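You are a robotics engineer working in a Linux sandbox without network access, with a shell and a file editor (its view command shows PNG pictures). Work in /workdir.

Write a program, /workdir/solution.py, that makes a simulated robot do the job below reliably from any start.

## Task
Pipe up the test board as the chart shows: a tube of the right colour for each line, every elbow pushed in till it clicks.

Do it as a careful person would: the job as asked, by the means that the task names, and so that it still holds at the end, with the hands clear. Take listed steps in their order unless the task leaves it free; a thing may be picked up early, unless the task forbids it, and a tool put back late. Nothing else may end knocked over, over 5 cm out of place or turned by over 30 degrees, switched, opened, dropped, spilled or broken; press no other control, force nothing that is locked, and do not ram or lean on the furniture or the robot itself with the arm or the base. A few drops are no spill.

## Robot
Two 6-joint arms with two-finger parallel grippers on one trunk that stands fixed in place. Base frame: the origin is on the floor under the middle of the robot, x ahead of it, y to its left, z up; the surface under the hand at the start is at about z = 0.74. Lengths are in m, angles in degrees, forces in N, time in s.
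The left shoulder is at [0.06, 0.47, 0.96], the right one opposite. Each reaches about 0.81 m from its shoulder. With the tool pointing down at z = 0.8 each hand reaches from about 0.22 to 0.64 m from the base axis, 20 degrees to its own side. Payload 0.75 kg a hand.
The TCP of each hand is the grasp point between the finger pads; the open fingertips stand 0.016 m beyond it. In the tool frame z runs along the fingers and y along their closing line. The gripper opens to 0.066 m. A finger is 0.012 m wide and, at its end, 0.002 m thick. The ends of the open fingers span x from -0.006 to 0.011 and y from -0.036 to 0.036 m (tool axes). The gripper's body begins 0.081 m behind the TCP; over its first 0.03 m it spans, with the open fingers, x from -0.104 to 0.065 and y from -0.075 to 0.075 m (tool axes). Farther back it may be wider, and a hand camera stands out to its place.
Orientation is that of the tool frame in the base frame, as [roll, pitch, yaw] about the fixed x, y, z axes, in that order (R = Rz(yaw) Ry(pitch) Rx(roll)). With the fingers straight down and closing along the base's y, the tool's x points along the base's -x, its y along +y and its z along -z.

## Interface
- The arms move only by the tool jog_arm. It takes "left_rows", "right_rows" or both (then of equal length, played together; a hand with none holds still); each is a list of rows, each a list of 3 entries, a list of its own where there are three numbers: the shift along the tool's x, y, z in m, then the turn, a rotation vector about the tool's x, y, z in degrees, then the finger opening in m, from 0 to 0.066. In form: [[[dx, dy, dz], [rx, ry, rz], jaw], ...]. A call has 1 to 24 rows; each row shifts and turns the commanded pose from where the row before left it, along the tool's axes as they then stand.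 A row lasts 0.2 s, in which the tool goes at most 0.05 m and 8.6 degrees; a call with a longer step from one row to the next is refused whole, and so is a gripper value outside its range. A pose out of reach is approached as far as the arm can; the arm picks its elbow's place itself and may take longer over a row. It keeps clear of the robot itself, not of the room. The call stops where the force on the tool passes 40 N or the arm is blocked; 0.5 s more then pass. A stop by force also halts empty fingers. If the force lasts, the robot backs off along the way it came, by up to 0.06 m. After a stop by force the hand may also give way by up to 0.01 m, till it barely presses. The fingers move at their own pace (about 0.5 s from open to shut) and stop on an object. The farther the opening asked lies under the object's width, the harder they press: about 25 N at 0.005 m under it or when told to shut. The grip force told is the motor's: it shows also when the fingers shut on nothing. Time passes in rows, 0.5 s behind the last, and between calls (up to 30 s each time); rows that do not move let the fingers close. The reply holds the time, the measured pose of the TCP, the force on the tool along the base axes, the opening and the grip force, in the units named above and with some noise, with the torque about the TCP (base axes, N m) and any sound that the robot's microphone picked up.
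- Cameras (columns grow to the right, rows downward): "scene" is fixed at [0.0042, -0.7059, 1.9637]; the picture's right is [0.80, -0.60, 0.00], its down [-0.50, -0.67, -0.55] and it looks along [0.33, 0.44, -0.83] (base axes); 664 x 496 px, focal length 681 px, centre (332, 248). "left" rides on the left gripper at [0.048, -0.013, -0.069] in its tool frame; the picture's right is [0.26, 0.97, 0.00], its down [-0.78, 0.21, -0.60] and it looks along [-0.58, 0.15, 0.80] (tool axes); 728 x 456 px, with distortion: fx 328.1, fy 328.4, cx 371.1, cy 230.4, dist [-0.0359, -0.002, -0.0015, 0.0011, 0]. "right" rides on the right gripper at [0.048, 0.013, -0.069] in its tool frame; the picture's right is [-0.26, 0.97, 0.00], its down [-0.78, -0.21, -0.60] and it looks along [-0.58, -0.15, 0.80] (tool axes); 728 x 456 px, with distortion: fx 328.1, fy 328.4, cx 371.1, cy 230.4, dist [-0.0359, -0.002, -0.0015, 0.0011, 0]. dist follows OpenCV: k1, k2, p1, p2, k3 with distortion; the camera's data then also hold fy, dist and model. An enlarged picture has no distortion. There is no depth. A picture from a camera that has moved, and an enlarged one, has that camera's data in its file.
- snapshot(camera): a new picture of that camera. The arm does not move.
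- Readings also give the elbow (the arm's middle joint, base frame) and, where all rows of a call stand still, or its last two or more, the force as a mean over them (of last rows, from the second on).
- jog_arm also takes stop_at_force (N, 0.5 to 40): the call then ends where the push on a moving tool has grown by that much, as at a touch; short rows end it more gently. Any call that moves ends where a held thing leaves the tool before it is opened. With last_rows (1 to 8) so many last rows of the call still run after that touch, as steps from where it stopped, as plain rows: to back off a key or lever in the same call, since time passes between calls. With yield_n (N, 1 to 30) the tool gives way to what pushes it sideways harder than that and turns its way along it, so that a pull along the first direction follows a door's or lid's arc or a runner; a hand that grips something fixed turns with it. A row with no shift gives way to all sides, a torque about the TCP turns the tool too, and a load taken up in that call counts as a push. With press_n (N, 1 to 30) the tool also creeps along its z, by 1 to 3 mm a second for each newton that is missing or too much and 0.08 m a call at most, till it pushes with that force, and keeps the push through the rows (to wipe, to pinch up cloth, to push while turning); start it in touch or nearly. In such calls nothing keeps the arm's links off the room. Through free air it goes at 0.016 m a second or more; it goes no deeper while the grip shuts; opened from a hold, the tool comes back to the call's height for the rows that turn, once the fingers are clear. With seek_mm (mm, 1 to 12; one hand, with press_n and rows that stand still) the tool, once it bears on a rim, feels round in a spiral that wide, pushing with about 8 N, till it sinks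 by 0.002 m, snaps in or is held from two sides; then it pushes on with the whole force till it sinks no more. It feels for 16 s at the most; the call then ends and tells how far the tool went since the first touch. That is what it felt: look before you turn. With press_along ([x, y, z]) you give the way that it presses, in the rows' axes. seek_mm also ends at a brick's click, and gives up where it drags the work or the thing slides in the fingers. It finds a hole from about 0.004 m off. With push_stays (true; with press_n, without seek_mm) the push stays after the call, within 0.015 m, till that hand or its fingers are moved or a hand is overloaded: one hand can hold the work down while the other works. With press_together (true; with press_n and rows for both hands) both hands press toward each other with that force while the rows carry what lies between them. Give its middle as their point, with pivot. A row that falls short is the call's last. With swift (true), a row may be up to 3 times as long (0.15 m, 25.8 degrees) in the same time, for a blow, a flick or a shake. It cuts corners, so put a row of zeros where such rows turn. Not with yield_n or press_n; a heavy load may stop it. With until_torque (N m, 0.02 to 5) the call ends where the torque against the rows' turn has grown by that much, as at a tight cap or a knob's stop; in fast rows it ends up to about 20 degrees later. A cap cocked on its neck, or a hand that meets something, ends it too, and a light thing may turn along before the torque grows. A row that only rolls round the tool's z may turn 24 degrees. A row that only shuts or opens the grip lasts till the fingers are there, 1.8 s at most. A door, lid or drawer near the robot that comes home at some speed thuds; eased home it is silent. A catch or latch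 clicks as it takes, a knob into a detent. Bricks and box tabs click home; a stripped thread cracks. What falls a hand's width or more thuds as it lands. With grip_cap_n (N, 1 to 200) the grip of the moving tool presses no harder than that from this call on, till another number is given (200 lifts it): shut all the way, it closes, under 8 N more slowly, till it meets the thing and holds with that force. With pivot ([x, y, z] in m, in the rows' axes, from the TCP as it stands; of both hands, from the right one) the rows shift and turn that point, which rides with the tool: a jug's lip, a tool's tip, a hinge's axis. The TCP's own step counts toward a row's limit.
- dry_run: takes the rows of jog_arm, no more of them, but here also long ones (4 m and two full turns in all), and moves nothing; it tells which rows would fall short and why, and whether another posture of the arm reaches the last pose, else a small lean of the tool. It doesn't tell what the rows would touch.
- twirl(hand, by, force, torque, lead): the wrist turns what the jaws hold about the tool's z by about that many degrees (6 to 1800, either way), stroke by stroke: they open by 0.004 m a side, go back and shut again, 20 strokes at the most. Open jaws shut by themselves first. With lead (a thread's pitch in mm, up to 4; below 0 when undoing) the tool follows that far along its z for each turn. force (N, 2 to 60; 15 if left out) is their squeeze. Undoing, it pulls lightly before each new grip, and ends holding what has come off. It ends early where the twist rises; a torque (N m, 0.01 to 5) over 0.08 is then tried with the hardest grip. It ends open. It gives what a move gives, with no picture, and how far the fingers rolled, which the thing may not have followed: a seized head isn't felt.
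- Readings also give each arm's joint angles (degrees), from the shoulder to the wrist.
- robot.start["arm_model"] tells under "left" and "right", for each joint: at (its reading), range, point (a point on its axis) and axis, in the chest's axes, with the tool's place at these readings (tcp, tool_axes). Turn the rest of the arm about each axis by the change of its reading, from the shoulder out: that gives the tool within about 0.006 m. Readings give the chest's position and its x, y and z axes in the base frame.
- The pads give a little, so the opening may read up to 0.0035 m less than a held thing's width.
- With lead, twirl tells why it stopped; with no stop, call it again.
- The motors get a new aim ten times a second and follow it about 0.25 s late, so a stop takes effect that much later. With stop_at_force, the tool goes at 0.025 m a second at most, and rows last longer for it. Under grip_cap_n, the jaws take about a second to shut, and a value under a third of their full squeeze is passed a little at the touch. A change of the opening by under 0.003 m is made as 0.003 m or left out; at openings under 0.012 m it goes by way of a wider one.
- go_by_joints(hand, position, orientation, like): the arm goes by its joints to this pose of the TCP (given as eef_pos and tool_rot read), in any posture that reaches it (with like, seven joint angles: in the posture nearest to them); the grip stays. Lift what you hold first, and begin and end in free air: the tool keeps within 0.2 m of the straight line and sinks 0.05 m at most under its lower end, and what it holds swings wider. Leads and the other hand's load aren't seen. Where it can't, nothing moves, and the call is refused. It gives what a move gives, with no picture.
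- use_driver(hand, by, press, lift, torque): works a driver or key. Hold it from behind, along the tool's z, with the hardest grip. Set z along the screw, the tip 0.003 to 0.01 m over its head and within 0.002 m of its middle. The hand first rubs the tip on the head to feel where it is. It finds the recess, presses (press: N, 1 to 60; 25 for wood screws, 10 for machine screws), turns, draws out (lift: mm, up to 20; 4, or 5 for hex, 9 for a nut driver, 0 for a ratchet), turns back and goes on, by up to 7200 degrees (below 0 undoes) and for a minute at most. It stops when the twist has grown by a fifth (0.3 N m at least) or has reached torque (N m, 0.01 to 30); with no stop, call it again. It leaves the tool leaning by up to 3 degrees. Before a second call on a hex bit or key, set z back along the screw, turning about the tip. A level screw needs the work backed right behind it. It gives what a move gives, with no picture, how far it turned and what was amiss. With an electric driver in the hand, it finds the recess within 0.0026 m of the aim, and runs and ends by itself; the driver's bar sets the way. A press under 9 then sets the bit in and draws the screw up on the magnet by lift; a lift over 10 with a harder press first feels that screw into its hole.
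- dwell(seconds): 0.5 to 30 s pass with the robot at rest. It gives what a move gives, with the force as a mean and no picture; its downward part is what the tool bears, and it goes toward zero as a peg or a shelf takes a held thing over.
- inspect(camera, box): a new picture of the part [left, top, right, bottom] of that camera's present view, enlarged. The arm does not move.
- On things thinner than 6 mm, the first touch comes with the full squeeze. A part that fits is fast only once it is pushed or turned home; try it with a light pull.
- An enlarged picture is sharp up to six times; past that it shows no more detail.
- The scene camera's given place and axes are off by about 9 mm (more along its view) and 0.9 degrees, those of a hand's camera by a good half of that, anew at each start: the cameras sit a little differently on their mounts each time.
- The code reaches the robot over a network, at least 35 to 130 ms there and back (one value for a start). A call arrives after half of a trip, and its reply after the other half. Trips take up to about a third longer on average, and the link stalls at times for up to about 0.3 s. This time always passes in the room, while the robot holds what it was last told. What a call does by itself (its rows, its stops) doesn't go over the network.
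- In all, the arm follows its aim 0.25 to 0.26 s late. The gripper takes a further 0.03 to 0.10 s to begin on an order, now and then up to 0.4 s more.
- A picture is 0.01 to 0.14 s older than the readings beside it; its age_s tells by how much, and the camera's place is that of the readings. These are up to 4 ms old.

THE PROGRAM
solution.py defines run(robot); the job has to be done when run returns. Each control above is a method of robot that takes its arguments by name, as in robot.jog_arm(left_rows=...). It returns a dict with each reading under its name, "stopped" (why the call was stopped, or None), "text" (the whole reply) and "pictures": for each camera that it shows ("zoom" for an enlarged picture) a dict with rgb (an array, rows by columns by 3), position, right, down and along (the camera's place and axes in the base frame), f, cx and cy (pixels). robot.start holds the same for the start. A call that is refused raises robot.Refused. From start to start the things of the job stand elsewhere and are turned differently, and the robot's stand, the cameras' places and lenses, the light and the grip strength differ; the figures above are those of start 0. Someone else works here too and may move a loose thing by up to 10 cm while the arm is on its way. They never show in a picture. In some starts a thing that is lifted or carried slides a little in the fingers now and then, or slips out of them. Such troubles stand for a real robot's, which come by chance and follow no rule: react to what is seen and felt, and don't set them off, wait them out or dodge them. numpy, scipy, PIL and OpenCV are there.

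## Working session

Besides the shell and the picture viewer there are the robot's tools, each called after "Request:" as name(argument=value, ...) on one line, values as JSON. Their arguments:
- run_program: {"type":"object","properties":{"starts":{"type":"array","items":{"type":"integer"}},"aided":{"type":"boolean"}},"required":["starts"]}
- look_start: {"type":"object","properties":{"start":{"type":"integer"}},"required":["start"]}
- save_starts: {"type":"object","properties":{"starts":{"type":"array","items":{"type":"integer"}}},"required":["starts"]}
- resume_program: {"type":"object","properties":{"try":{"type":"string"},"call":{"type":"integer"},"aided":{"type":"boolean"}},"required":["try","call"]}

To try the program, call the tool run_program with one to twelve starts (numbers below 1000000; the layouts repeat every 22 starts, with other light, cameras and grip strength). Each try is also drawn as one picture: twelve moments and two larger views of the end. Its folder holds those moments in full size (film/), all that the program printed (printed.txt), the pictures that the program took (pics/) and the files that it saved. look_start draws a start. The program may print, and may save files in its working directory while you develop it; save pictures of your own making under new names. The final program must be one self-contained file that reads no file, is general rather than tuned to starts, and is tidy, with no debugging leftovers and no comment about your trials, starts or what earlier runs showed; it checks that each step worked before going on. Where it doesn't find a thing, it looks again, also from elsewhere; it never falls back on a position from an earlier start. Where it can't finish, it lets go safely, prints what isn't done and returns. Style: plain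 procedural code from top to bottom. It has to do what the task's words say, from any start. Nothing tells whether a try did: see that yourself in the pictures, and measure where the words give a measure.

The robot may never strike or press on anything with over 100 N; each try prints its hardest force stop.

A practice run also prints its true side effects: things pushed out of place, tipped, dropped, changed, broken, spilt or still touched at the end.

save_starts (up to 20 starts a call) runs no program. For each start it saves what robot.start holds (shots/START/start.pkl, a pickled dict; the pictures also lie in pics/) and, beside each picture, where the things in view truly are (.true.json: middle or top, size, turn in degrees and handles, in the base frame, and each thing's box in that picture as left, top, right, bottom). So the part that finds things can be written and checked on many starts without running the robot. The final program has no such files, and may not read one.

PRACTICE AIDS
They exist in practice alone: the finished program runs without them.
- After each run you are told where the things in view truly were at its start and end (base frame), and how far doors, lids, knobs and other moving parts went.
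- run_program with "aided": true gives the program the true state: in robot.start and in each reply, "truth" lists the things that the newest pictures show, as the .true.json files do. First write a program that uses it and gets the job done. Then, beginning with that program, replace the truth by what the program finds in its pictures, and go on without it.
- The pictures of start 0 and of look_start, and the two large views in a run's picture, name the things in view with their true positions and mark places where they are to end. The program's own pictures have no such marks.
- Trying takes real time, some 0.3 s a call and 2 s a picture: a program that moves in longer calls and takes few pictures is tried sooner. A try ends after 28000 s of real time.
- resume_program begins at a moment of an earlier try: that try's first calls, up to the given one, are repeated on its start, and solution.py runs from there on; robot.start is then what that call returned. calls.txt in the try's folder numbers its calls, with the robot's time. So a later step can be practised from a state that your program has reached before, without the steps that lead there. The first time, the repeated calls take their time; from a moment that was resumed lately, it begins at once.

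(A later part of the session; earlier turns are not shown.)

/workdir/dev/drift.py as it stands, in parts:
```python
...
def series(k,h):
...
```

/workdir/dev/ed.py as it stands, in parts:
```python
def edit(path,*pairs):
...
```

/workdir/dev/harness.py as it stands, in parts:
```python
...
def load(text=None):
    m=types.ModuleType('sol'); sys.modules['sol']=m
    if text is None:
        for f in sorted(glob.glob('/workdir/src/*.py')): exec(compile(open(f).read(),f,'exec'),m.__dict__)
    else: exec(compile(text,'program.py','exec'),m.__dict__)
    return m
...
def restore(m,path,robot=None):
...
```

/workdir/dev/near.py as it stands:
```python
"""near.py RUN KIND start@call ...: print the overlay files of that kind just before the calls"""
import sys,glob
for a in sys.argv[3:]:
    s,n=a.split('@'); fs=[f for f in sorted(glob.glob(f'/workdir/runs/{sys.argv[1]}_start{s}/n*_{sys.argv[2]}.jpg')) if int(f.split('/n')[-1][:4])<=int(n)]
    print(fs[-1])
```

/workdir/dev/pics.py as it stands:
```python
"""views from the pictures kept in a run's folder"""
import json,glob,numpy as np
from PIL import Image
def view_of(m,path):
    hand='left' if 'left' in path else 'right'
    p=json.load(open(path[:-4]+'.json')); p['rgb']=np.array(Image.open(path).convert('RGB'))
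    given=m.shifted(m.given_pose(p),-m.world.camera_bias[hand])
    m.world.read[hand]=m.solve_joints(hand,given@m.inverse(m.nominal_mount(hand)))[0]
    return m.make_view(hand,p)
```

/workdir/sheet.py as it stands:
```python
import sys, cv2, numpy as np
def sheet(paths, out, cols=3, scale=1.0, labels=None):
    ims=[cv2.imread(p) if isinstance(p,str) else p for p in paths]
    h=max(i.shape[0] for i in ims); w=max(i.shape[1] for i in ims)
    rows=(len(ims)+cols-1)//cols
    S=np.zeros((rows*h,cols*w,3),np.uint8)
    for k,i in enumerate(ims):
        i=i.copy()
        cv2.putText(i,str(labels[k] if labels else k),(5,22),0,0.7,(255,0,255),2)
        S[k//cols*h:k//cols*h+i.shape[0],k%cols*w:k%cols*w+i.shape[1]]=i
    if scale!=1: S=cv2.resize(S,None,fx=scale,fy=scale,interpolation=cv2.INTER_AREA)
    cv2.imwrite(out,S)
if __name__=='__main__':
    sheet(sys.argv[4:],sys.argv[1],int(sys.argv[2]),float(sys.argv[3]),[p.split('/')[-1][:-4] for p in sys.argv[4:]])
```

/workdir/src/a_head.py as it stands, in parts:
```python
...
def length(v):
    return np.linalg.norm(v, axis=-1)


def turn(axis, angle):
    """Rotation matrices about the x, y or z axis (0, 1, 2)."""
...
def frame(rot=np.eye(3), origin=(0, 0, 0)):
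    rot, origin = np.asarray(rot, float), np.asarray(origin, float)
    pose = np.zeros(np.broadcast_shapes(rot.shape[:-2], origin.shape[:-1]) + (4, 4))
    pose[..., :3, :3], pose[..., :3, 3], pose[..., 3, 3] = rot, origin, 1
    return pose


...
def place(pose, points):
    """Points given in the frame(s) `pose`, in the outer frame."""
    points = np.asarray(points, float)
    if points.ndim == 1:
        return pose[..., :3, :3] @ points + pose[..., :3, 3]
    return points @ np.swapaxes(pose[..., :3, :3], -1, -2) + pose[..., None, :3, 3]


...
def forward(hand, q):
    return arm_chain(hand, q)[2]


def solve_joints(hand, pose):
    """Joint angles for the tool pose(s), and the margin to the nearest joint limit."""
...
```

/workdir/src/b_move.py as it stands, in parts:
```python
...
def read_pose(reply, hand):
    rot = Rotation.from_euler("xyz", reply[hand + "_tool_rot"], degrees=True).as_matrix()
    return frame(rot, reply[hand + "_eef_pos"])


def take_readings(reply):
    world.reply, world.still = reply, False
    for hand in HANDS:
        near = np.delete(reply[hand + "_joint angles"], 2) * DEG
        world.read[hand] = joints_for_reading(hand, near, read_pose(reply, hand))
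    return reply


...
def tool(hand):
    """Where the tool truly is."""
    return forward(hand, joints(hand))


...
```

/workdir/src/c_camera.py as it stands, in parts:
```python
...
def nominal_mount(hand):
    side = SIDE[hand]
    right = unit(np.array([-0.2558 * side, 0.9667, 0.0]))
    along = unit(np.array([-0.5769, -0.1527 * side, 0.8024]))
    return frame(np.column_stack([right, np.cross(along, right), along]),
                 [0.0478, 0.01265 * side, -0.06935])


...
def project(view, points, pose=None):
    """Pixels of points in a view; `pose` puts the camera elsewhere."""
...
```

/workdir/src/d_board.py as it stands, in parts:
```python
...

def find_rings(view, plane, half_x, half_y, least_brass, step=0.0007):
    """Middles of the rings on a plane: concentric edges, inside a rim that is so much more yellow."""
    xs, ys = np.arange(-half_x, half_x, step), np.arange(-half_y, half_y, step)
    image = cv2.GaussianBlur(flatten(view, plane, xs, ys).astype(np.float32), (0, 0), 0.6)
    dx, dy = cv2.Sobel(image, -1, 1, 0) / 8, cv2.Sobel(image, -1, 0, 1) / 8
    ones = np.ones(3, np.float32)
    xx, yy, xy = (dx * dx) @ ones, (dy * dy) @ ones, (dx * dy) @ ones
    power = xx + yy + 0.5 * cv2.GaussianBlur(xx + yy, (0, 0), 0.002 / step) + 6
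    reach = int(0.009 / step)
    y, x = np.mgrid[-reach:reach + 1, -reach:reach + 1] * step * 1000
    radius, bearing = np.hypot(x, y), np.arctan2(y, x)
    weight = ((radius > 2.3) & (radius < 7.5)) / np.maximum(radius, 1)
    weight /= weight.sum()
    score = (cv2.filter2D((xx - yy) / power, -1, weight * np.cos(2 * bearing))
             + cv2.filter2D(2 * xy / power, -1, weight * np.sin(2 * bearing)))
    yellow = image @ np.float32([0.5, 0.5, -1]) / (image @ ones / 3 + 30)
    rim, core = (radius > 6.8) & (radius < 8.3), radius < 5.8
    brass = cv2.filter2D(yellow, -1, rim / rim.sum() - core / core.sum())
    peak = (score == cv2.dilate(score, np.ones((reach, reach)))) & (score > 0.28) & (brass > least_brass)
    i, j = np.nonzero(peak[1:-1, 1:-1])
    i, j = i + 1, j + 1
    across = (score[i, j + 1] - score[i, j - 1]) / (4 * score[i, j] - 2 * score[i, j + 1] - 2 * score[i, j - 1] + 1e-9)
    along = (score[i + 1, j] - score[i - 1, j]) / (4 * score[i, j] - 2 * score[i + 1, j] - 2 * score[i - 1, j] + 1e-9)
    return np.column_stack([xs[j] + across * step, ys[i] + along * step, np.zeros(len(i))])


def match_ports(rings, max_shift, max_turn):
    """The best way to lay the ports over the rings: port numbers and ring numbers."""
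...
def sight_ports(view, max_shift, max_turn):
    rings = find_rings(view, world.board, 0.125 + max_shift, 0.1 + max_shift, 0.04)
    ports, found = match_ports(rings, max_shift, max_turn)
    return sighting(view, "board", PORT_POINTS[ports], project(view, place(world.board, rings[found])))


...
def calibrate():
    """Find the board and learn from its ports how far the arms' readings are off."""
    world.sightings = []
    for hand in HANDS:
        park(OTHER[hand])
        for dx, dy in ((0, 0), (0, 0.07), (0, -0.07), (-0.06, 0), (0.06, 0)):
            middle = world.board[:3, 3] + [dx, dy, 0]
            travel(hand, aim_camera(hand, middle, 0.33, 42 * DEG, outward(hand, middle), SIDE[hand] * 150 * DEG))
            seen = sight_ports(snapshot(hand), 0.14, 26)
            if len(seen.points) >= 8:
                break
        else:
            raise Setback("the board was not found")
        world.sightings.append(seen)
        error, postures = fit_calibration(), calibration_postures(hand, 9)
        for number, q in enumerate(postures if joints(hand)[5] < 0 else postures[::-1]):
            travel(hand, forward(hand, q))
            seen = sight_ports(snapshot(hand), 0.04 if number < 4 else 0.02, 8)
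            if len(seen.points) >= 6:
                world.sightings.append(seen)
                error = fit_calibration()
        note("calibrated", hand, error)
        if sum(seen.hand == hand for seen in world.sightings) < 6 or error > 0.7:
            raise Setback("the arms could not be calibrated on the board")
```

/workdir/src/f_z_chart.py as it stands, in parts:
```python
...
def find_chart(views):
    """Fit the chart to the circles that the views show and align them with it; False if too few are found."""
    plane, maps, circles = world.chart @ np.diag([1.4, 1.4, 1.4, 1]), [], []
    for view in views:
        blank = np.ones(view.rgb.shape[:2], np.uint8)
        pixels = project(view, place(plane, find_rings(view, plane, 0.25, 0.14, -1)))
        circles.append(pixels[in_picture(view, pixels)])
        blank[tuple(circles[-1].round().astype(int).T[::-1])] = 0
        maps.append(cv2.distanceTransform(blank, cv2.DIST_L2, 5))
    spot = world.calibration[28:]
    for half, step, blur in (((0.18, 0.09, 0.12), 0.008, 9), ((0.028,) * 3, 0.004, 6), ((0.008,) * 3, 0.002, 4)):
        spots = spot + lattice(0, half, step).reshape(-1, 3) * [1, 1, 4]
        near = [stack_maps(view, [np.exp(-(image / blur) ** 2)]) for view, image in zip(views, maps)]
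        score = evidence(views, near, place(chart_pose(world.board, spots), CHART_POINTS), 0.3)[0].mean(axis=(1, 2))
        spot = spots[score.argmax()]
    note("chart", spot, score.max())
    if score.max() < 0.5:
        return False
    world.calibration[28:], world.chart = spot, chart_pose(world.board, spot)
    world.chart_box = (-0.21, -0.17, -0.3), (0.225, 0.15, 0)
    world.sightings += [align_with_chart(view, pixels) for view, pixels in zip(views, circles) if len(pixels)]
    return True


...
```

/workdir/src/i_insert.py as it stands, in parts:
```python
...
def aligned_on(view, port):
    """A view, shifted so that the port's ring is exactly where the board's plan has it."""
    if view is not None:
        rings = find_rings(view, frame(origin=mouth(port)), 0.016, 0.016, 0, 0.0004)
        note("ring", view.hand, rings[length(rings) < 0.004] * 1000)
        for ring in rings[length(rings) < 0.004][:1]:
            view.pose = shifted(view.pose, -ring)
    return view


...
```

View /workdir/tmp/a.png

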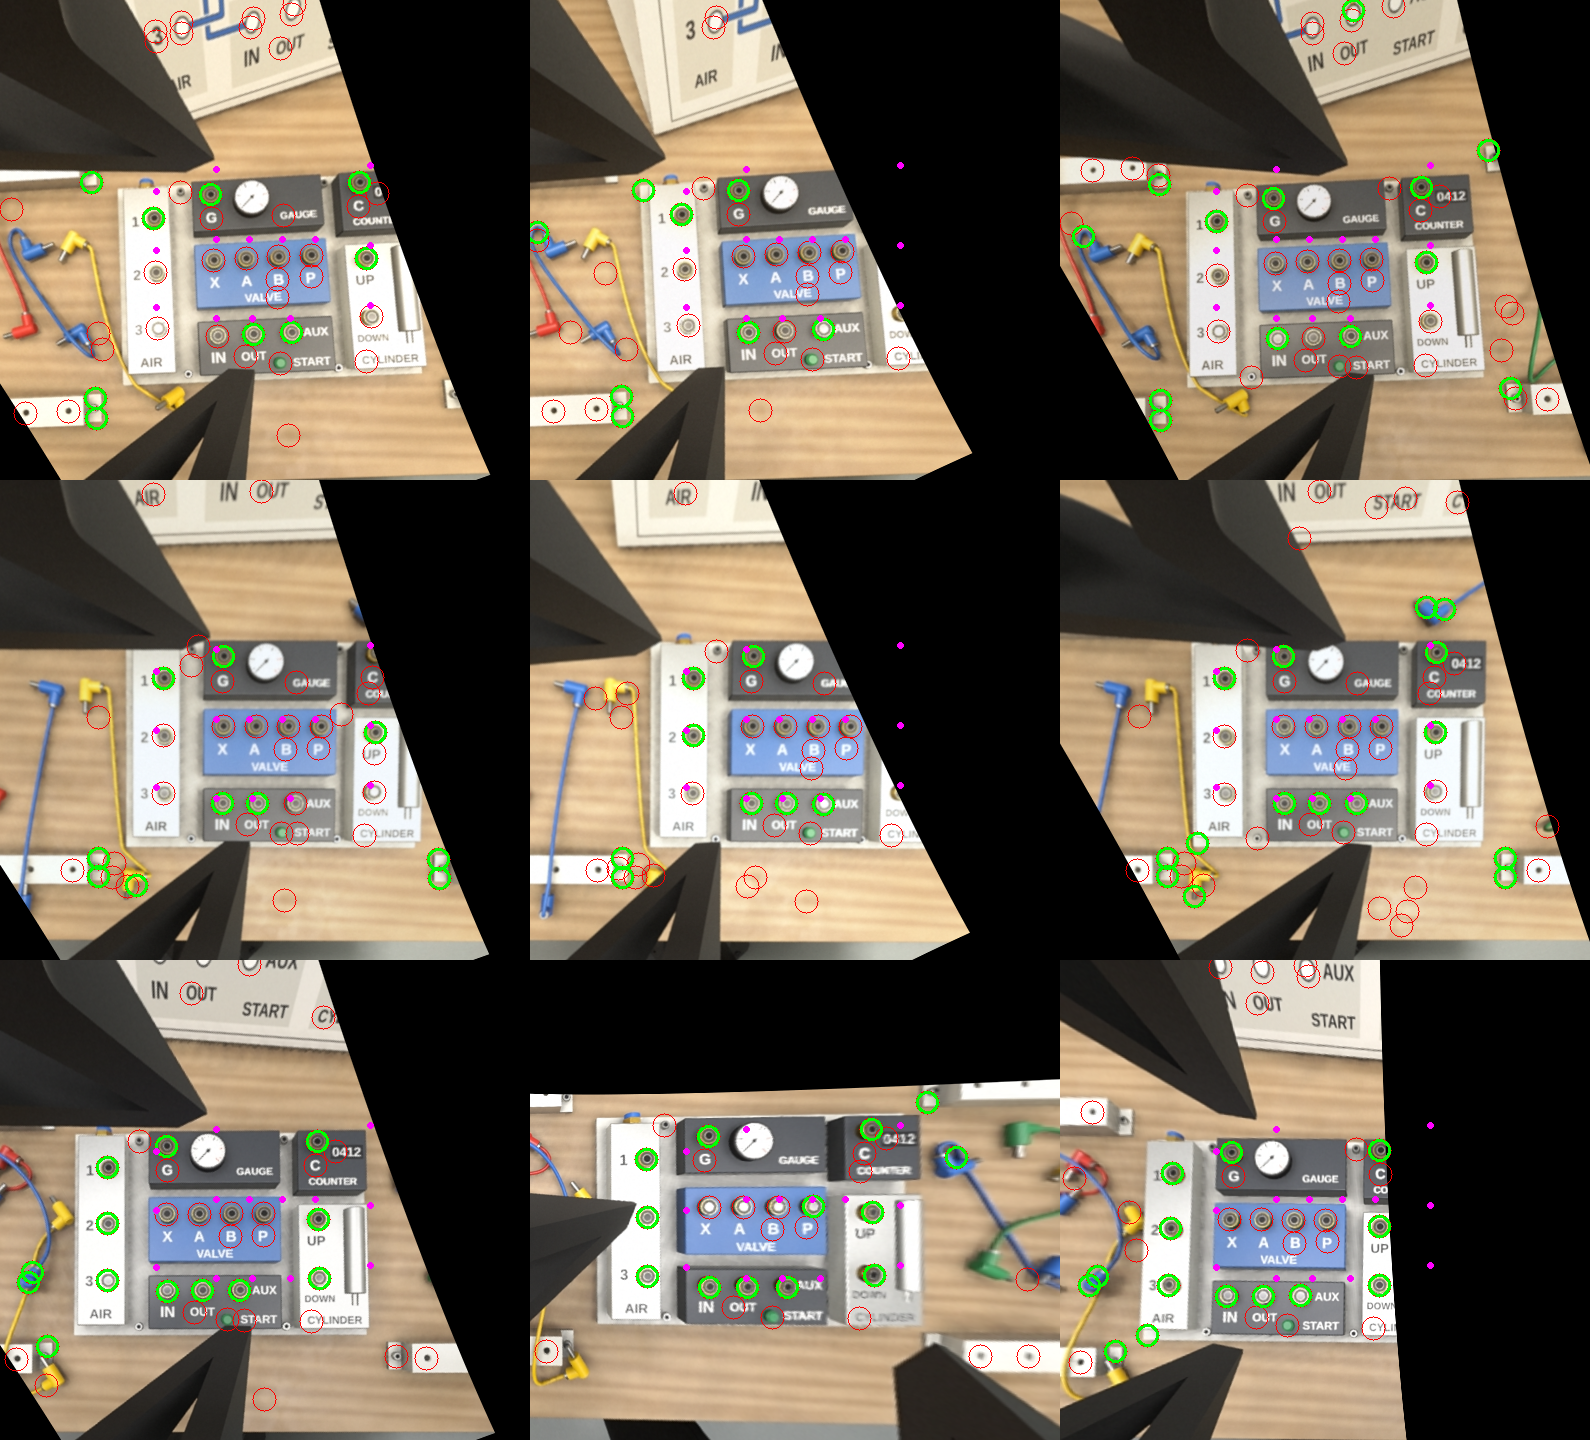

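```bash
cd /workdir && cat > tmp/t.py <<'E'
from harness import *
from pics import view_of
import cv2
m=load(); out=[]
for run in sorted(glob.glob('runs/036*')+glob.glob('runs/035*')+glob.glob('runs/034*')):
    restore(m,f'{run}/end.pkl'); w=m.world
    true=(w.board,dict(w.offset),dict(w.mount)); ok=w.lines!=[]
    res=[]
    for hand in m.HANDS:
      ps=sorted(p for p in glob.glob(f'{run}/pics/*{hand}.png') if int(p.split('/')[-1].split('_')[0])>0 and int(p.split('/')[-1].split('_')[0])<60)[:5]
      for p in ps:
        w.board,w.offset,w.mount=true
        v=view_of(m,p); want=m.project(v,m.place(w.board,m.PORT_POINTS))
        w.board=m.frame(m.turn(2,-np.pi/2),[0.46,-0.03,0.773]); w.offset={h:np.zeros(6) for h in m.HANDS}; w.mount={h:m.nominal_mount(h) for h in m.HANDS}
        v=view_of(m,p); r=[]
        for brass in (0.04,-1):
            rings=m.find_rings(v,w.board,0.265,0.24,brass); ports,found=m.match_ports(rings,0.14,26)
            px=m.project(v,m.place(w.board,rings[found])); bad=(m.length(px-want[ports])>5).sum() if ok else 0
            r.append(f'{len(ports)}'+(f'!{bad}' if bad else ''))
        res.append('/'.join(r))
    print(run[5:],*res)
E
T=560 dev/py tmp/t.py
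```

```text
034_start0 8/12 10/14 11/11 9/13 9/13 12/12 10/13 10/14 11/11 8/12
034_start1 13/14 9/13 8/14 9/12 11/11 14/14 7/13 8/12 10/11 11/11
034_start13 8/13 11/13 10/14 8/12 10/14 10/14 6/11 11/14 8/10 8/12
034_start2 9/14 8/12 9/13 9/12 8/12 14/14 9/13 8/12 9/11 8/12
034_start3 9/14 8/14 9/13 8/13 8/12 14/14 9/12 12/12 10/13 9/13
034_start4 12/14 9/13 8/14 8/13 11/11 10/14 12/13 8/12 9/13 8/12
034_start5 8/14 10/14 9/13 9/13 6/10 10/14 9/13 10/10 9/13 9/13
034_start6 8/14 8/14 10/14 7/13 7/11 7/13 9/13 8/13 10/11 8/12
034_start7 8/12 5/7 11/11 6/12 9/13 14/14 7/11 7/10 8/12 11/13
034_start8 8/12 11/11 7/11 6/7 9/13 11/12 9/13 11/12 8/12 11/14
035_start10 8/12 5/14 9/12 8/12 8/12 9/13 9/13 7/11 9/14 10/14
035_start11 9/14 9/14 9/13 9/13 8/12 10/14 6/11 10/13 7/11 10/14
035_start110 8/13 8/12 10/14 8/12 9/13 7/13 8/13 7/14 10/14 11/12
035_start111 8/14 10/14 9/13 10/14 9/12 6/14 7/14 6/12 6/13 8/13
035_start112 14/14 12/13 10/11 8/14 11/11 11/13 9/13 8/13 9/11 8/12
035_start113 14/14 9/14 9/13 11/12 11/11 10/14 12/14 10/13 9/13 9/13
035_start12 8/13 8/14 8/12 7/13 7/11 9/13 9/13 9/13 9/14 10/14
035_start14 7/12 8/12 9/14 10/14 9/13 10/13 9/13 9/12 10/14 10/14
035_start19 8/13 9/14 10/14 13/13 10/11 11/13 10/11 9/12 10/14 9/13
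035_start27 8/14 6/14 7/13 7/10 9/12 10/14 9/13 9/12 8/12 10/14
035_start35 8/13 13/13 9/14 9/13 9/13 10/14 9/13 11/14 11/12 8/12
035_start9 8/14 8/13 10/14 8/13!1 8/12 12/14 9/13 8/12 9/11 8/12
036_start23 10/14 11/14 10/14 9/13 10/13 13/13 10/12 8/12 11/11 11/13
036_start24 6/14 4/11 6/14 6/12 6/12
036_start25 5/13 6/11 7/14 7/12 5/12
036_start26 8/14 9/14 9/13!3 9/13 9/13 9/13 8/12 9/10 9/13 10/14
```

```bash
cd /workdir && cat > tmp/e.py <<'E'
from ed import edit
edit('d_board.py',
('def find_rings(view, plane, half_x, half_y, least_brass, step=0.0007):\n    """Middles of the rings on a plane: concentric edges, inside a rim that is so much more yellow."""',
 'def find_rings(view, plane, half_x, half_y, step=0.0007):\n    """Middles of the rings on a plane, told by their concentric edges."""'),
(('    yellow = image @ np.float32([0.5, 0.5, -1])','    i, j = np.nonzero(peak'),'    peak = (score == cv2.dilate(score, np.ones((reach, reach)))) & (score > 0.28)\n'),
('0.1 + max_shift, 0.04)','0.1 + max_shift)'),
('if len(seen.points) >= 8:','if len(seen.points) >= 10:'),
('if len(seen.points) >= 6:','if len(seen.points) >= 7:'))
edit('f_z_chart.py',('0.25, 0.14, -1)','0.25, 0.14)'))
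edit('i_insert.py',('0.016, 0.016, 0, 0.0004)','0.016, 0.016, 0.0004)'))
E
dev/py tmp/e.py; sed -n '/^def find_rings/,/^def match_ports/p' src/d_board.py | tail -14; grep -v "swing\|spot" runs/036_start26/log.txt | awk -F'[][ ]' '$2>=325 && $2<=345' | cut -c1-330
```

```text
    radius, bearing = np.hypot(x, y), np.arctan2(y, x)
    weight = ((radius > 2.3) & (radius < 7.5)) / np.maximum(radius, 1)
    weight /= weight.sum()
    score = (cv2.filter2D((xx - yy) / power, -1, weight * np.cos(2 * bearing))
             + cv2.filter2D(2 * xy / power, -1, weight * np.sin(2 * bearing)))
    peak = (score == cv2.dilate(score, np.ones((reach, reach)))) & (score > 0.28)
    i, j = np.nonzero(peak[1:-1, 1:-1])
    i, j = i + 1, j + 1
    across = (score[i, j + 1] - score[i, j - 1]) / (4 * score[i, j] - 2 * score[i, j + 1] - 2 * score[i, j - 1] + 1e-9)
    along = (score[i + 1, j] - score[i - 1, j]) / (4 * score[i, j] - 2 * score[i + 1, j] - 2 * score[i - 1, j] + 1e-9)
    return np.column_stack([xs[j] + across * step, ys[i] + along * step, np.zeros(len(i))])


def match_ports(rings, max_shift, max_turn):
[329 606s] tubes right green:5 blue:6
[329 606s] next right namespace(colour='green', put_down=0, ports=['B', 'DOWN'], inserter='right') 0.6724 0
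[335 620s] offset 0.0 0.0017
[338 625s]    reply: {'stopped': 'stopped in row 6 (right hand): the force on the tool passed its limit at 40 N (the readings are from after the stop); the commanded pose is now the measured one', 'stopped in row 6 (right hand)': 'the force on the tool passed its limit at 40 N (the readings are from after the stop); the commande
[339 625s] SETBACK stopped in row 6 (right hand): the force on the tool passed its limit at 40 N (the readings are from after the stop); the commanded pose is now the measured one
[339 625s] == step {'left': None, 'right': None}  2
[341 629s]    reply: {'stopped': 'stopped in row 1 (right hand): the force on the tool passed its limit at 48 N (the readings are from after the stop); the commanded pose is now the measured one', 'stopped in row 1 (right hand)': 'the force on the tool passed its limit at 48 N (the readings are from after the stop); the commande
[342 630s] SETBACK stopped in row 1 (right hand): the force on the tool passed its limit at 48 N (the readings are from after the stop); the commanded pose is now the measured one
[342 630s] == step {'left': None, 'right': None}  2
```

```bash
cd /workdir && grep -v "swing\|spot" runs/036_start26/log.txt | awk -F'[][ ]' '$2>=465' | cut -c1-200; echo; grep -v "swing\|spot" runs/036_start23/log.txt | awk -F'[][ ]' '$2>=536' | cut -c1-220; python3 dev/presses.py 036
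```

```text
[468 900s] offset 0.0005 0.0016
[472 904s] down [ 0.0037 -0.0016  0.0035] False 0.5087
[476 913s] == step {'left': None, 'right': 'tube'}  2
[494 941s] hanging 0 0.9052 [ 0.3826 -0.0802  1.0981] stem [-0.7786 -0.5935 -0.2038] arm [ 0.5271 -0.7948  0.3008]
[494 941s] arranged 0 42 -1.192 taker z [ 0.9993 -0.0285  0.0241] holder z [ 0.4523  0.0124 -0.8918]
[498 949s] refit 0.8833 shift [ 1.1198 -1.7334 -0.4963] turn [ 2.1835  3.2972 -0.4696]
[498 949s] last 0.8833 along 3.4742 across 1.8839 stem
[502 954s] settled 0.0081
[503 955s] opening 0.0115
[505 958s] SETBACK the fingers missed the elbow
[505 958s] == step {'left': None, 'right': 'tube'}  2
[519 978s] hanging 0 0.9171 [ 0.4    -0.0588  1.1487] stem [-0.8791 -0.3919 -0.2713] arm [ 0.3817 -0.9197  0.0916]
[519 978s] arranged 0 50 -0.5784 taker z [ 0.9188 -0.291   0.2667] holder z [ 0.7745  0.149  -0.6148]
[523 987s] refit 0.9196 shift [-0.3184  1.6286  1.3018] turn [ 0.5911 -2.2345 -0.5389]
[523 987s] last 0.9196 along -1.4109 across 1.8565 stem
[527 992s] settled 0.0078
[528 993s] opening 0.0115
[530 995s] SETBACK the fingers missed the elbow
[530 995s] == step {'left': None, 'right': 'tube'}  2
[530 995s] Traceback (most recent call last):
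SystemError: dev stop

[536 934s] press [  0.0427   0.7534 -12.096 ] [0. 0. 0.] tip [ -0.3921   0.5941 -11.7156] [3.6, -3.4, 0.4]
[537 935s] eased 0.0124 5.2
[538 936s] regripped 0.0118 30.1
[539 936s] ring left []
[540 936s] ring right []
[540 936s] refit 0.5605 shift [-0.0729  0.312  -1.1078] turn [-0.5283  1.546   6.9532]
[540 936s] righted 2 [ -0.4265   0.2682 -10.6878] [ 1.704  -0.7553]
[541 940s] press [ -0.4265   0.2682 -10.6878] [ -0.  -0. -12.] tip [ -0.3333   0.3768 -11.0957] [-4.1, 6.5, 17.1]
[542 942s] press [ -0.4265   0.2682 -11.0957] [ -0.  -0. -16.] tip [ -0.3367   0.4825 -11.769 ] [10.3, -16.4, 20.8]
[543 943s] press [ -0.4265   0.2682 -11.769 ] [ -0.  -0. -20.] tip [ -0.7327   0.3097 -12.9764] [6.5, -10.1, 25.4]
[544 947s] press [ -0.7327   0.3097 -12.9764] [0. 0. 0.] tip [ -1.2232   0.2658 -12.6943] [4.1, -3.8, -1.2]
[545 948s] eased 0.0124 5.8
[546 950s] regripped 0.0118 29.9
[547 950s] ring left []
[548 950s] ring right []
[548 950s] refit 0.5438 shift [ 0.289   0.0073 -0.7494] turn [0.2092 1.816  9.0786]
[548 950s] righted 3 [ -0.2945   0.8541 -11.6451] [2.2333 0.1142]
[549 954s] press [ -0.2945   0.8541 -11.6451] [ -0.  -0. -16.] tip [ -0.1972   1.0969 -12.2445] [-3.7, 9.1, 20.5]
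[550 956s] press [ -0.2945   0.8541 -12.2445] [ -0.  -0. -20.] tip [ -0.2262   0.7241 -13.1515] [10.9, -17.5, 26.8]
[551 957s] press [ -0.2945   0.8541 -13.1515] [ -0.  -0. -24.] tip [ -0.1221   0.7515 -13.2506] [5.1, -8.5, 31.4]
[552 961s] press [ -0.1221   0.7515 -13.2506] [0. 0. 0.] tip [ -0.9497   0.8038 -12.5913] [3.8, -4.5, -0.7]
[553 964s]    reply: {'stopped': 'stopped in row 7 (left hand): the force on the tool passed its limit at 40 N (the readings are from after the stop); the commanded pose is now the measured one', 'stopped in row 7 (left 
[554 964s] SETBACK stopped in row 7 (left hand): the force on the tool passed its limit at 40 N (the readings are from after the stop); the commanded pose is now the measured one
[554 964s] == step {'left': 'body', 'right': 'stem'}  4
[554 964s] Traceback (most recent call last):
SystemError: dev stop
23 203 2 0.80 xy-1,2 s1 4.4 6.8 7.0 11.4 18.2!
23 237 A 0.89 xy-0,1 s1 3.1 7.0 8.3 13.6!
23 345 2 0.85 xy-2,1 s2 3.9 6.2 6.4 9.7 14.5!
23 383 A 0.92 xy-0,1 s1 4.0 8.4 13.7!
23 521 2 0.39 xy-1,0 s2 5.8 6.6 6.6 10.9 12.2 11.1 11.3 12.1 11.1 11.8 13.0 12.2 13.2 13.3
26 268 2 0.88 xy-0,1 s1 2.9 7.7 11.4 14.1!
26 305 A 0.93 xy-0,0 s2 7.3 12.9! 13.0
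```

```bash
cd /workdir && grep -v "swing\|spot" runs/036_start23/log.txt | awk -F'[][ ]' '$2>=505 && $2<537' | cut -c1-170; cat dev/zooms.py; dev/py dev/zooms.py 036 23@519 23@531 23@540 23@548
```

```text
[506 887s] refit 0.9275 shift [-0.5887 -0.8534 -0.9205] turn [-0.1087 -0.2404 -0.7071]
[506 887s] last 0.9275 along 0.6463 across 1.2521 stem
[510 892s] settled 0.0012
[511 893s] opening 0.0047
[511 893s] == step {'left': 'body', 'right': 'stem'}  4
[516 903s] refit 0.8254 shift [ 0.1958  0.2164 -1.056 ] turn [-0.5358 -1.9985  0.027 ]
[518 905s] ring left [[-1.8714  0.3822  0.    ]]
[519 905s] ring right []
[519 905s] refit 0.3931 shift [ 0.5909  0.916  -0.8991] turn [ 0.3263 -0.1442  0.9221]
[521 908s] above [0. 0. 0.] [-0.1125 -1.2116  4.1974]
[522 910s] press [-0.1125 -1.2116  0.    ] [-0. -0. -3.] tip [ 0.1346  0.4965 -1.3453] [-0.8, 3.3, 8.5]
[523 912s] press [ 0.      0.     -1.3453] [-0.  -0.  -4.5] tip [-1.002   0.4474 -5.7708] [6.3, -8.9, 6.4]
[524 914s] press [-1.002   0.4474 -5.7708] [-0. -0. -8.] tip [-1.6732  0.1846 -6.5613] [5.4, -6.2, 11.4]
[525 915s] press [-1.6732  0.1846 -6.5613] [ -0.  -0. -12.] tip [-1.609   0.2073 -6.6454] [5.1, -8.1, 16.8]
[526 915s] ring left []
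[527 915s] ring right []
[527 915s] refit 0.6326 shift [-0.5625  0.1895  1.0111] turn [0.5599 7.8974 6.2854]
[527 915s] righted 0 [ 1.9553  0.2278 -7.4577] [ 8.0498 -1.5988]
[528 918s] press [ 1.9553  0.2278 -7.4577] [ -0.  -0. -14.] tip [  0.4522   0.9709 -10.8594] [-1.7, 4.8, 17.4]
[529 919s] press [  1.9553   0.2278 -10.8594] [ -0.  -0. -17.] tip [  0.4711   0.7768 -12.1874] [3.7, -6.4, 21.9]
[530 923s] press [  0.4711   0.7768 -12.1874] [0. 0. 0.] tip [  0.1061   0.6953 -12.1044] [7.3, -9.8, 0.3]
[531 923s] ring left []
[532 923s] ring right []
[532 923s] refit 0.5558 shift [-0.3567  0.0724 -0.9763] turn [-0.3796  1.0376  6.9171]
[532 923s] righted 1 [  0.0638   0.4842 -11.3425] [ 1.2256 -0.9064]
[533 927s] press [  0.0638   0.4842 -11.3425] [ -0.  -0. -12.] tip [  0.435    0.6983 -11.0864] [-1.4, 3.9, 17.2]
[534 928s] press [  0.0638   0.4842 -11.0864] [ -0.  -0. -16.] tip [  0.4465   0.6529 -11.2915] [6.7, -11.1, 20.7]
[535 930s] press [  0.0638   0.4842 -11.2915] [ -0.  -0. -19.] tip [  0.0427   0.7534 -12.096 ] [6.7, -11.6, 24.0]
[536 934s] press [  0.0427   0.7534 -12.096 ] [0. 0. 0.] tip [ -0.3921   0.5941 -11.7156] [3.6, -3.4, 0.4]
"""zooms.py RUN start@call ...: the two newest refit views, whole, with the elbow drawn"""
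import sys; from harness import *; import cv2
m=load(); ims=[]
for a in sys.argv[2:]:
    s,n=a.split('@'); f=[f for f in sorted(glob.glob(f'/workdir/runs/{sys.argv[1]}_start{s}/v*_refit.pkl')) if int(f.split('/v')[-1][:4])<=int(n)][-1]
    vs,elbow,colour=load_views(f)
    for v in (vs+vs)[:2]:
        im=v.rgb.copy()
        for p in m.project(v,m.place(elbow,np.array([[0,0,0.03],[0,0,0.044]]))): cv2.circle(im,p.astype(int).tolist(),4,(255,0,255),-1)
        cv2.putText(im,a+v.hand[0],(5,30),0,1.1,(255,0,255),2); ims.append(cv2.resize(im,(437,274),interpolation=cv2.INTER_AREA))
while len(ims)%4: ims.append(ims[0]*0)
cv2.imwrite('/workdir/tmp/a.png',np.vstack([np.hstack(ims[i:i+4]) for i in range(0,len(ims),4)])[...,::-1])
```

View /workdir/tmp/a.png

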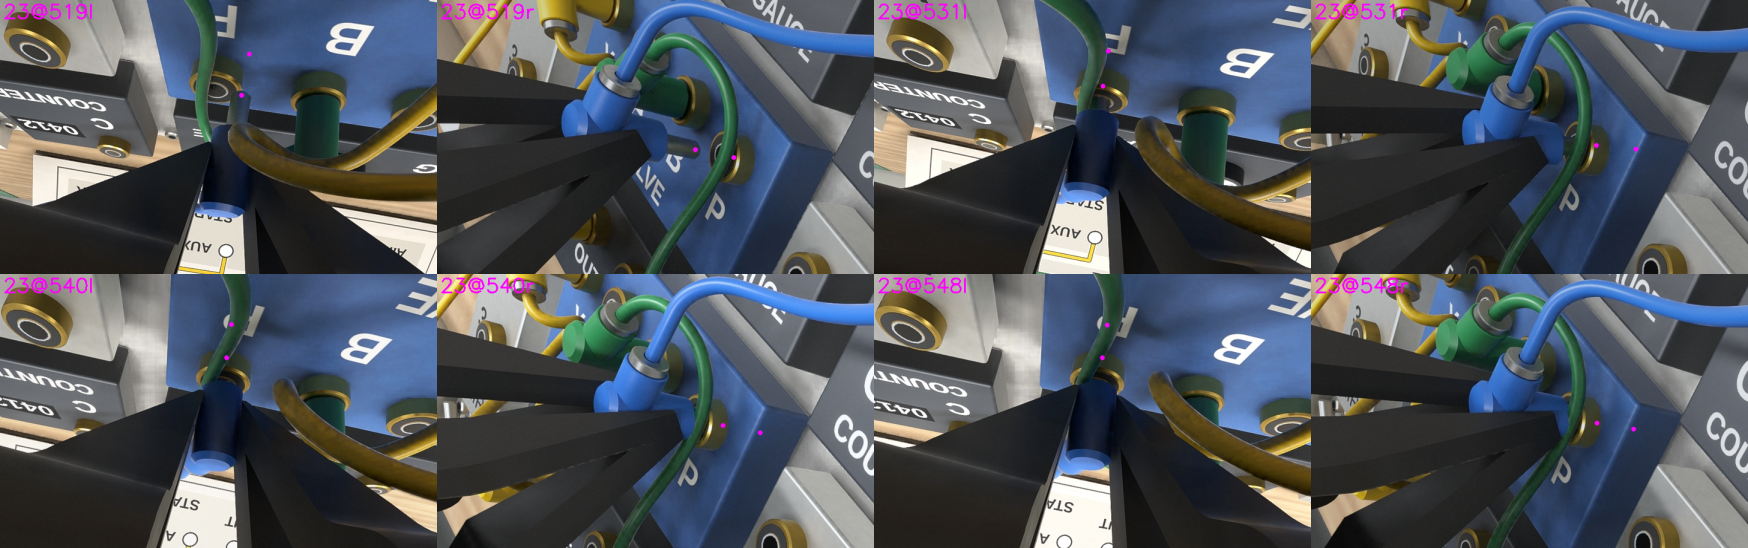

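```bash
cd /workdir && cat > dev/rec.py <<'E'
"""rec.py RUN_start hand from to : commanded and measured tool for each jog"""
import sys; from harness import *
m=load(); d='/workdir/runs/'+sys.argv[1]; restore(m,d+'/end.pkl'); w=m.world; h=sys.argv[2]; f=open(d+'/rec.pkl','rb')
while True:
    try: r=pickle.load(f)
    except EOFError: break
    if int(sys.argv[3])<=r['n']<=int(sys.argv[4]):
        R=r['r']; rows=r['kw'].get(h+'_rows'); C=m.forward(h,r['cmd'][h])
        for row in rows or []: C=C@m.frame(m.Rotation.from_rotvec(np.array(row[1])*m.DEG).as_matrix(),row[0])
        m.take_readings(R); T=m.read_pose(R,h); q,_=m.solve_joints(h,C)
        print(r['n'],len(rows or []),'true',m.tool(h)[:3,3],'cmd-read mm',((C[:3,3]-T[:3,3])*1000).round(1),'lead',((q-w.read[h])/m.DEG).round(1),'q',(w.read[h]/m.DEG).round(0),'F',R[h+'_ft_force'],'op',R[h+'_opening'],'STOP' if R['stopped'] else '')
E
dev/py dev/rec.py 036_start23 left 551 554; dev/py dev/rec.py 036_start26 right 333 344;  dev/py dev/rec.py 036_start26 left 496 505; python3 sheet.py tmp/a.png 2 0.9 $(python3 dev/near.py 036 refit 26@498 26@523) $(python3 dev/near.py 036 offset 26@335)
```

```text
551 5 true [ 0.4469 -0.0327  0.7928] cmd-read mm [-14.   19.1 -51.2] lead [-0.2  4.2  0.6  2.1  1.6 -0.8] q [ 59.  60.  48. -29.  59.  71.] F [5.1, -8.5, 31.4] op 0.0115 
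552 19 true [ 0.4463 -0.0325  0.7935] cmd-read mm [ 2.  -2.1  7.2] lead [-0.1 -0.1 -1.1  0.3  0.7 -0.6] q [ 59.  60.  48. -28.  60.  71.] F [3.8, -4.5, -0.7] op 0.0115 
553 7 true [ 0.4456 -0.0325  0.7944] cmd-read mm [ 3.9 -4.6 39.9] lead [ 0.1 -3.1 -1.3 -0.1  2.4 -0.9] q [ 59.  60.  47. -27.  60.  70.] F [4.8, -7.2, -0.5] op 0.0115 STOP
333 3 true [ 0.2832 -0.2756  0.8253] cmd-read mm [-1.5  2.2  1.7] lead [ 0.4 -0.3  0.   0.4  0.1 -0.3] q [ 43.   8. 130.  -4.  45. -69.] F [1.7, 0.7, 4.4] op 0.0223 
334 3 true [ 0.2838 -0.2774  0.7893] cmd-read mm [-1.3  0.9  2. ] lead [ 0.2 -0.6  0.3  0.2 -0.1  0.6] q [ 43.  15. 131.  -5.  38. -69.] F [-0.4, 2.1, 4.4] op 0.0223 
336 1 true [ 0.2831 -0.2771  0.7804] cmd-read mm [-1.9  1.6  1.6] lead [ 0.4 -0.4  0.2  0.3  0.1  0.8] q [ 43.  16. 131.  -5.  36. -68.] F [0.5, 0.1, 4.8] op 0.0223 
337 1 true [ 0.2834 -0.2762  0.7813] cmd-read mm [3.  6.8 9.5] lead [ 0.5 -1.5 -0.5  0.2  0.5  0.6] q [ 43.  16. 131.  -4.  35. -68.] F [2.0, 1.7, -8.4] op 0.0223 
338 6 true [ 0.286  -0.2744  0.7762] cmd-read mm [-1.3  1.5 -8.3] lead [ 0.4  1.7 -0.3 -0.1 -1.   0.2] q [ 43.  17. 131.  -5.  34. -67.] F [-2.0, -2.6, 6.7] op 0.0212 STOP
340 0 true [ 0.2859 -0.2745  0.7763] cmd-read mm [0.5 0.5 0.8] lead [-0.  -0.2  0.1  0.  -0.2 -0. ] q [ 43.  17. 131.  -5.  34. -67.] F [-2.0, -1.0, 4.4] op 0.0191 
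341 2 true [ 0.2714 -0.2809  0.7775] cmd-read mm [15.   6.8 -0.6] lead [-0.9  0.7 -1.2 -0.7 -2.3  0.1] q [ 44.  16. 133.  -4.  36. -67.] F [-1.5, 0.1, 1.6] op 0.0476 STOP
343 0 true [ 0.2713 -0.2812  0.7774] cmd-read mm [0.5 0.6 0.8] lead [-0.  -0.1 -0.   0.1  0.  -0. ] q [ 44.  16. 133.  -4.  36. -67.] F [-0.7, 0.3, 2.0] op 0.0476 
344 2 true [ 0.2691 -0.2823  0.7776] cmd-read mm [2.7 1.6 0.6] lead [-0.2 -0.1 -0.1  0.  -0.6 -0.1] q [ 44.  16. 133.  -4.  37. -67.] F [-3.1, -2.5, 10.4] op 0.0644 
496 19 true [ 0.3063 -0.096   1.0847] cmd-read mm [-5.4  2.   9.7] lead [ 0.5 -1.1  0.9 -0.8  0.4  1. ] q [ 85.  49.  48. -93.  86. -12.] F [-2.3, 22.8, -1.4] op 0.0276 
497 4 true [ 0.3445 -0.0965  1.086 ] cmd-read mm [-6.7  0.3 10.4] lead [ 0.6 -1.4  1.2 -0.9  0.   1. ] q [ 82.  50.  44. -93.  82. -13.] F [-4.8, 23.5, -1.4] op 0.0276 
499 4 true [ 0.357  -0.0966  1.0963] cmd-read mm [-5.6  2.6 13.3] lead [ 0.5 -1.6  1.  -0.5  0.3  1. ] q [ 80.  51.  42. -94.  81. -13.] F [-2.6, 8.5, -1.5] op 0.0276 
500 1 true [ 0.3557 -0.0964  1.0913] cmd-read mm [-10.2   1.5  10.2] lead [ 1.  -1.8  1.6 -0.   0.5  0.8] q [ 80.  51.  43. -93.  81. -13.] F [3.0, -12.4, 2.3] op 0.0276 
501 1 true [ 0.3499 -0.0986  1.0861] cmd-read mm [-9.2  2.8 14.7] lead [ 0.9 -2.   1.3 -0.3  0.6  0.5] q [ 81.  51.  44. -93.  81. -14.] F [1.9, -8.9, 0.0] op 0.0276 
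502 3 true [ 0.3574 -0.0945  1.0942] cmd-read mm [-6.1  4.8 19.7] lead [ 0.5 -2.3  1.  -0.6  0.5  1.3] q [ 80.  51.  42. -93.  81. -14.] F [-0.7, 9.4, -4.1] op 0.0276 
503 2 true [ 0.3575 -0.0944  1.0945] cmd-read mm [-6.2  4.7 19.4] lead [ 0.5 -2.2  1.  -0.6  0.5  1. ] q [ 80.  51.  42. -93.  81. -13.] F [-1.6, 1.6, -0.4] op 0.0115 
504 2 true [ 0.3576 -0.0944  1.0953] cmd-read mm [-6.3  4.6 18.6] lead [ 0.5 -2.2  1.  -0.4  0.5  0.9] q [ 80.  51.  42. -93.  81. -13.] F [0.5, -3.5, -1.6] op 0.0255 
505 4 true [ 0.3107 -0.0964  1.0925] cmd-read mm [-8.9  7.8 21.3] lead [ 0.8 -3.2  2.1 -0.2  0.8  1.2] q [ 85.  49.  45. -93.  86. -12.] F [2.9, -27.4, -0.5] op 0.0255 
```

View /workdir/tmp/a.png

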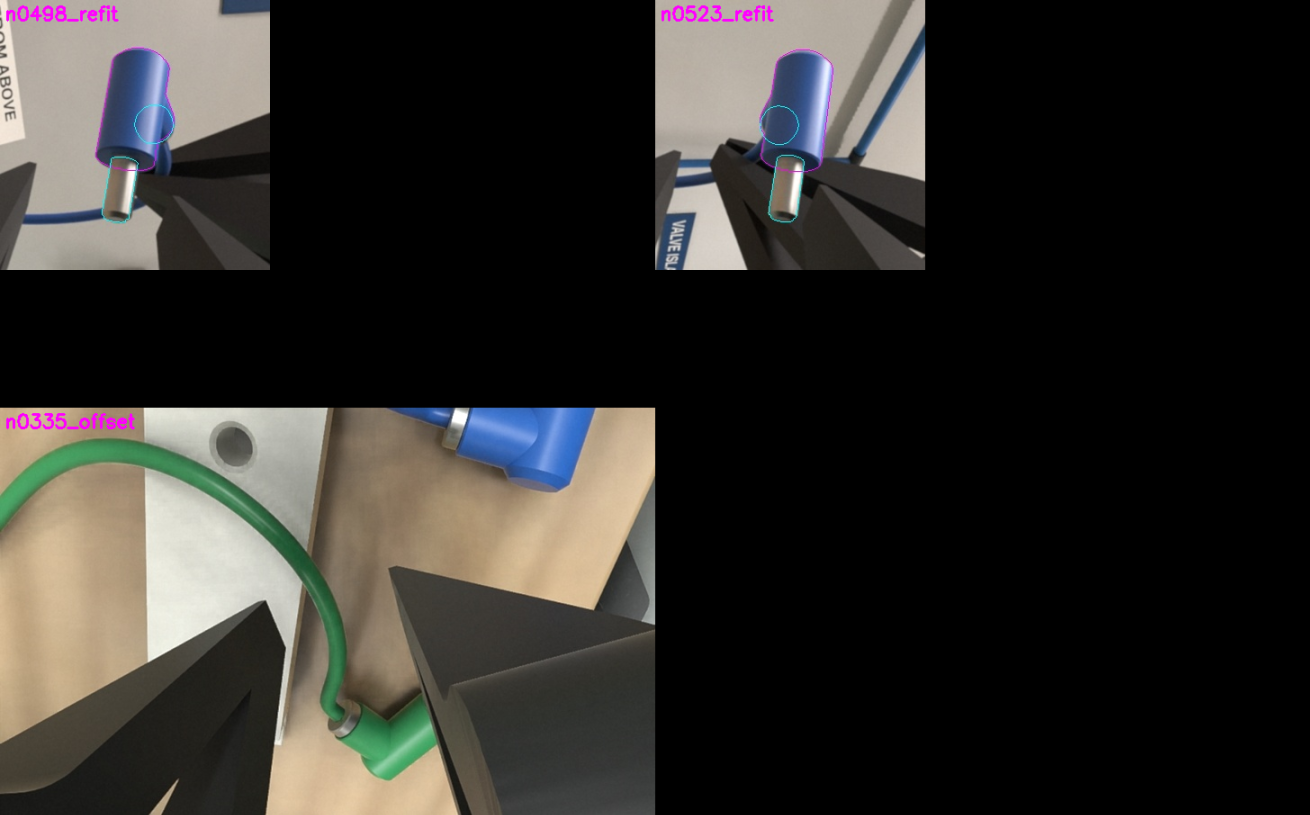

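```bash
cd /workdir && cat dev/drift.py; grep -n "REFUSED\|reply" runs/036_start26/log.txt | cut -c1-200 | head -20; grep go_by runs/036_start26/calls.txt
```

```text
from harness import *
m=load(); W=m.world; DEG=m.DEG
def recs(k):
    f=open(f'/workdir/runs/{k}/rec.pkl','rb'); out=[]
    try:
        while True: out.append(pickle.load(f))
    except EOFError: return out
def series(k,h):
    "calls at which this hand only shut/opened or stood still: lead and torque"
    restore(m,sorted(glob.glob(f'/workdir/runs/{k}/cp*.pkl'))[0]); rec=recs(k); out=[]
    for a,b in zip(rec[:-1],rec[1:]):
        r=a['r']; q=m.joints_for_reading(h,np.delete(r[h+'_joint angles'],2)*DEG,m.read_pose(r,h))
        P=m.forward(h,q+np.vstack([np.zeros(6),1e-5*np.eye(6)]))
        J=np.hstack([P[1:,:3,3]-P[0,:3,3],m.rotvec(P[1:,:3,:3]@P[0,:3,:3].T)])/1e-5
        out.append((a['n'],q,b['cmd'][h]-q,J@np.r_[r[h+'_ft_force'],r[h+'_moment']],r['stopped'],h+'_rows' in a['kw'],m.sag(h,q)))
    return out
75:[274 507s]    reply: {'heard': 'snap'}
94:[308 562s]    reply: {'heard': 'snap'}
102:[338 625s]    reply: {'stopped': 'stopped in row 6 (right hand): the force on the tool passed its limit at 40 N (the readings are from after the stop); the commanded pose is now the measured one',
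105:[341 629s]    reply: {'stopped': 'stopped in row 1 (right hand): the force on the tool passed its limit at 48 N (the readings are from after the stop); the commanded pose is now the measured one',
1 1.1 s go_by_joints
2 1.9 s go_by_joints
339 625.4 s go_by_joints
342 630.1 s go_by_joints
```

```bash
cd /workdir && cat > tmp/t.py <<'E'
from drift import *
for k,h in (('036_start26','left'),('036_start26','right'),('036_start23','left')):
    S=series(k,h); print(k,h)
    X=[]
    for n,q,lead,tau,stop,moved,sag in S:
        C=m.forward(h,q+lead-sag); T=m.forward(h,q)
        if moved: X.append(np.r_[n,(C[:3,3]-T[:3,3])*1000,(lead-sag)/DEG])
    X=np.array(X)
    for a in range(0,560,50):
        x=X[(X[:,0]>=a)&(X[:,0]<a+50)]
        if len(x): print(a,len(x),'median',np.median(x[:,1:4],axis=0).round(1),np.median(x[:,4:],axis=0).round(1),'q2 range',np.percentile(x[:,5],[0,100]).round(1))
E
dev/py tmp/t.py
```

```text
036_start26 left
0 13 median [ 0.5 -0.3  4.2] [-0.2 -0.7 -0.1  0.1 -0.3 -0.1] q2 range [-1.4  0.4]
50 19 median [ 1.9 -0.7  4.4] [-0.1  0.  -0.4 -0.2 -0.2 -0.1] q2 range [-1.3  0.7]
100 12 median [2.  0.8 4.2] [-0.3 -0.7 -0.3  0.2 -0.2 -0.2] q2 range [-1.4  0.5]
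150 15 median [0.5 0.2 4.7] [-0.1 -0.  -0.3  0.5  0.1 -0. ] q2 range [-1.7  0.4]
200 4 median [-1.4  1.9  8.7] [ 0.2 -0.7 -0.2 -0.5 -0.1  0.3] q2 range [-1.6  0.2]
250 35 median [ 0.3 -0.7  3.2] [ 0.  -0.4  0.1  0.2 -0.1  0.2] q2 range [-1.8  2.6]
300 15 median [-0.2  1.1  1.6] [-0.1 -0.2  0.3  0.1 -0.1 -0.4] q2 range [-1.9  2.1]
350 13 median [-1.7 -0.1  3.3] [ 0.2 -0.7  0.5 -0.1 -0.1 -0.1] q2 range [-1.9 -0.2]
400 17 median [-3.5  0.5  3.8] [ 0.3 -1.2  0.7 -0.1 -0.1  0.1] q2 range [-2.6 -0. ]
450 10 median [-4.3  0.3  3.8] [ 0.5 -0.5  0.4 -0.5  0.2  0.1] q2 range [-1.4 -0. ]
500 20 median [-7.7  2.7 11.7] [ 0.7 -1.5  1.  -0.4  0.6  0.5] q2 range [-2.5  0.2]
036_start26 right
0 14 median [-0.1  2.3  4.7] [ 0.2  0.1 -0.7 -0.2 -0.1 -0.1] q2 range [-1.2  0.5]
50 8 median [0.1 1.9 5.3] [ 0.1 -0.4 -0.7 -0.1  0.1  0.1] q2 range [-1.2  1.2]
100 17 median [1.8 1.6 4.6] [ 0.1  0.  -0.8 -0.2  0.   0.1] q2 range [-2.1  0.7]
150 17 median [2.1 1.6 4.9] [ 0.2 -0.2 -0.6  0.  -0.1  0.1] q2 range [-1.5  1. ]
200 25 median [1.4 1.6 4.6] [ 0.1  0.2 -0.7  0.3 -0.   0.1] q2 range [-1.4  0.6]
250 6 median [ 3.5  2.9 13.4] [ 0.1 -1.2 -0.8 -0.2 -0.1  0.6] q2 range [-1.4  0.1]
300 21 median [1.2 1.3 4. ] [ 0.  -0.2 -0.5  0.1  0.1  0.2] q2 range [-1.4  0.2]
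350 16 median [ 2.1 -0.6  3.6] [-0.1 -0.4 -0.7 -0.1 -0.1 -0.1] q2 range [-1.4  0.3]
400 13 median [1.6 0.5 3.8] [ 0.1 -0.2 -0.4 -0.1 -0.1 -0. ] q2 range [-1.   0.2]
450 20 median [2.1 0.7 2.5] [-0.   0.  -0.3  0.  -0.2 -0.1] q2 range [-1.4  0.5]
500 1 median [-2.2 -2.9 10.5] [ 0.3 -1.4  0.6 -1.  -0.6  0.9] q2 range [-1.4 -1.4]
036_start23 left
0 13 median [ 0.8 -0.6  4.4] [-0.1  0.1 -0.4 -0.1 -0.1 -0.1] q2 range [-1.5  0.7]
50 20 median [2.8 0.3 3.9] [-0.2  0.  -0.8 -0.1 -0.2 -0.4] q2 range [-1.7  0.8]
100 5 median [2.4 0.6 5.1] [-0.2 -0.  -0.5 -0.  -0.2 -0. ] q2 range [-0.5  0.7]
150 14 median [ 2.1 -1.1  4. ] [-0.1  0.3 -0.8 -0.1 -0.1 -0.1] q2 range [-1.1  0.7]
200 31 median [ 0.5 -0.9  1.4] [-0.   0.4 -0.4 -0.   0.2  0. ] q2 range [-1.5  3.1]
250 9 median [ 2.8 -0.2  3.9] [-0.   0.6 -1.   0.   0.  -0.2] q2 range [-1.   1.2]
300 16 median [ 2.1 -0.4 -1.7] [-0.1  0.6 -0.4  0.3 -0.1 -0.2] q2 range [-0.8  2.4]
350 28 median [ 1.3 -2.2  0.8] [-0.   0.2 -0.7 -0.2  0.1  0.1] q2 range [-1.5  2.6]
400 21 median [ 4.4 -3.   2.5] [-0.   0.5 -1.  -0.2 -0.  -0. ] q2 range [-1.   1.1]
450 10 median [ 1.7 -3.3  2. ] [ 0.1  0.7 -1.2 -0.  -0.1 -0. ] q2 range [-0.6  0.8]
500 26 median [-2.2  1.  -7.7] [-0.1  1.2 -0.7  0.7  1.  -0.8] q2 range [-1.   4.2]
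550 3 median [-12.6  17.8 -49.5] [-0.2  4.2  0.2  1.9  1.5 -0.8] q2 range [0.6 4.9]
```

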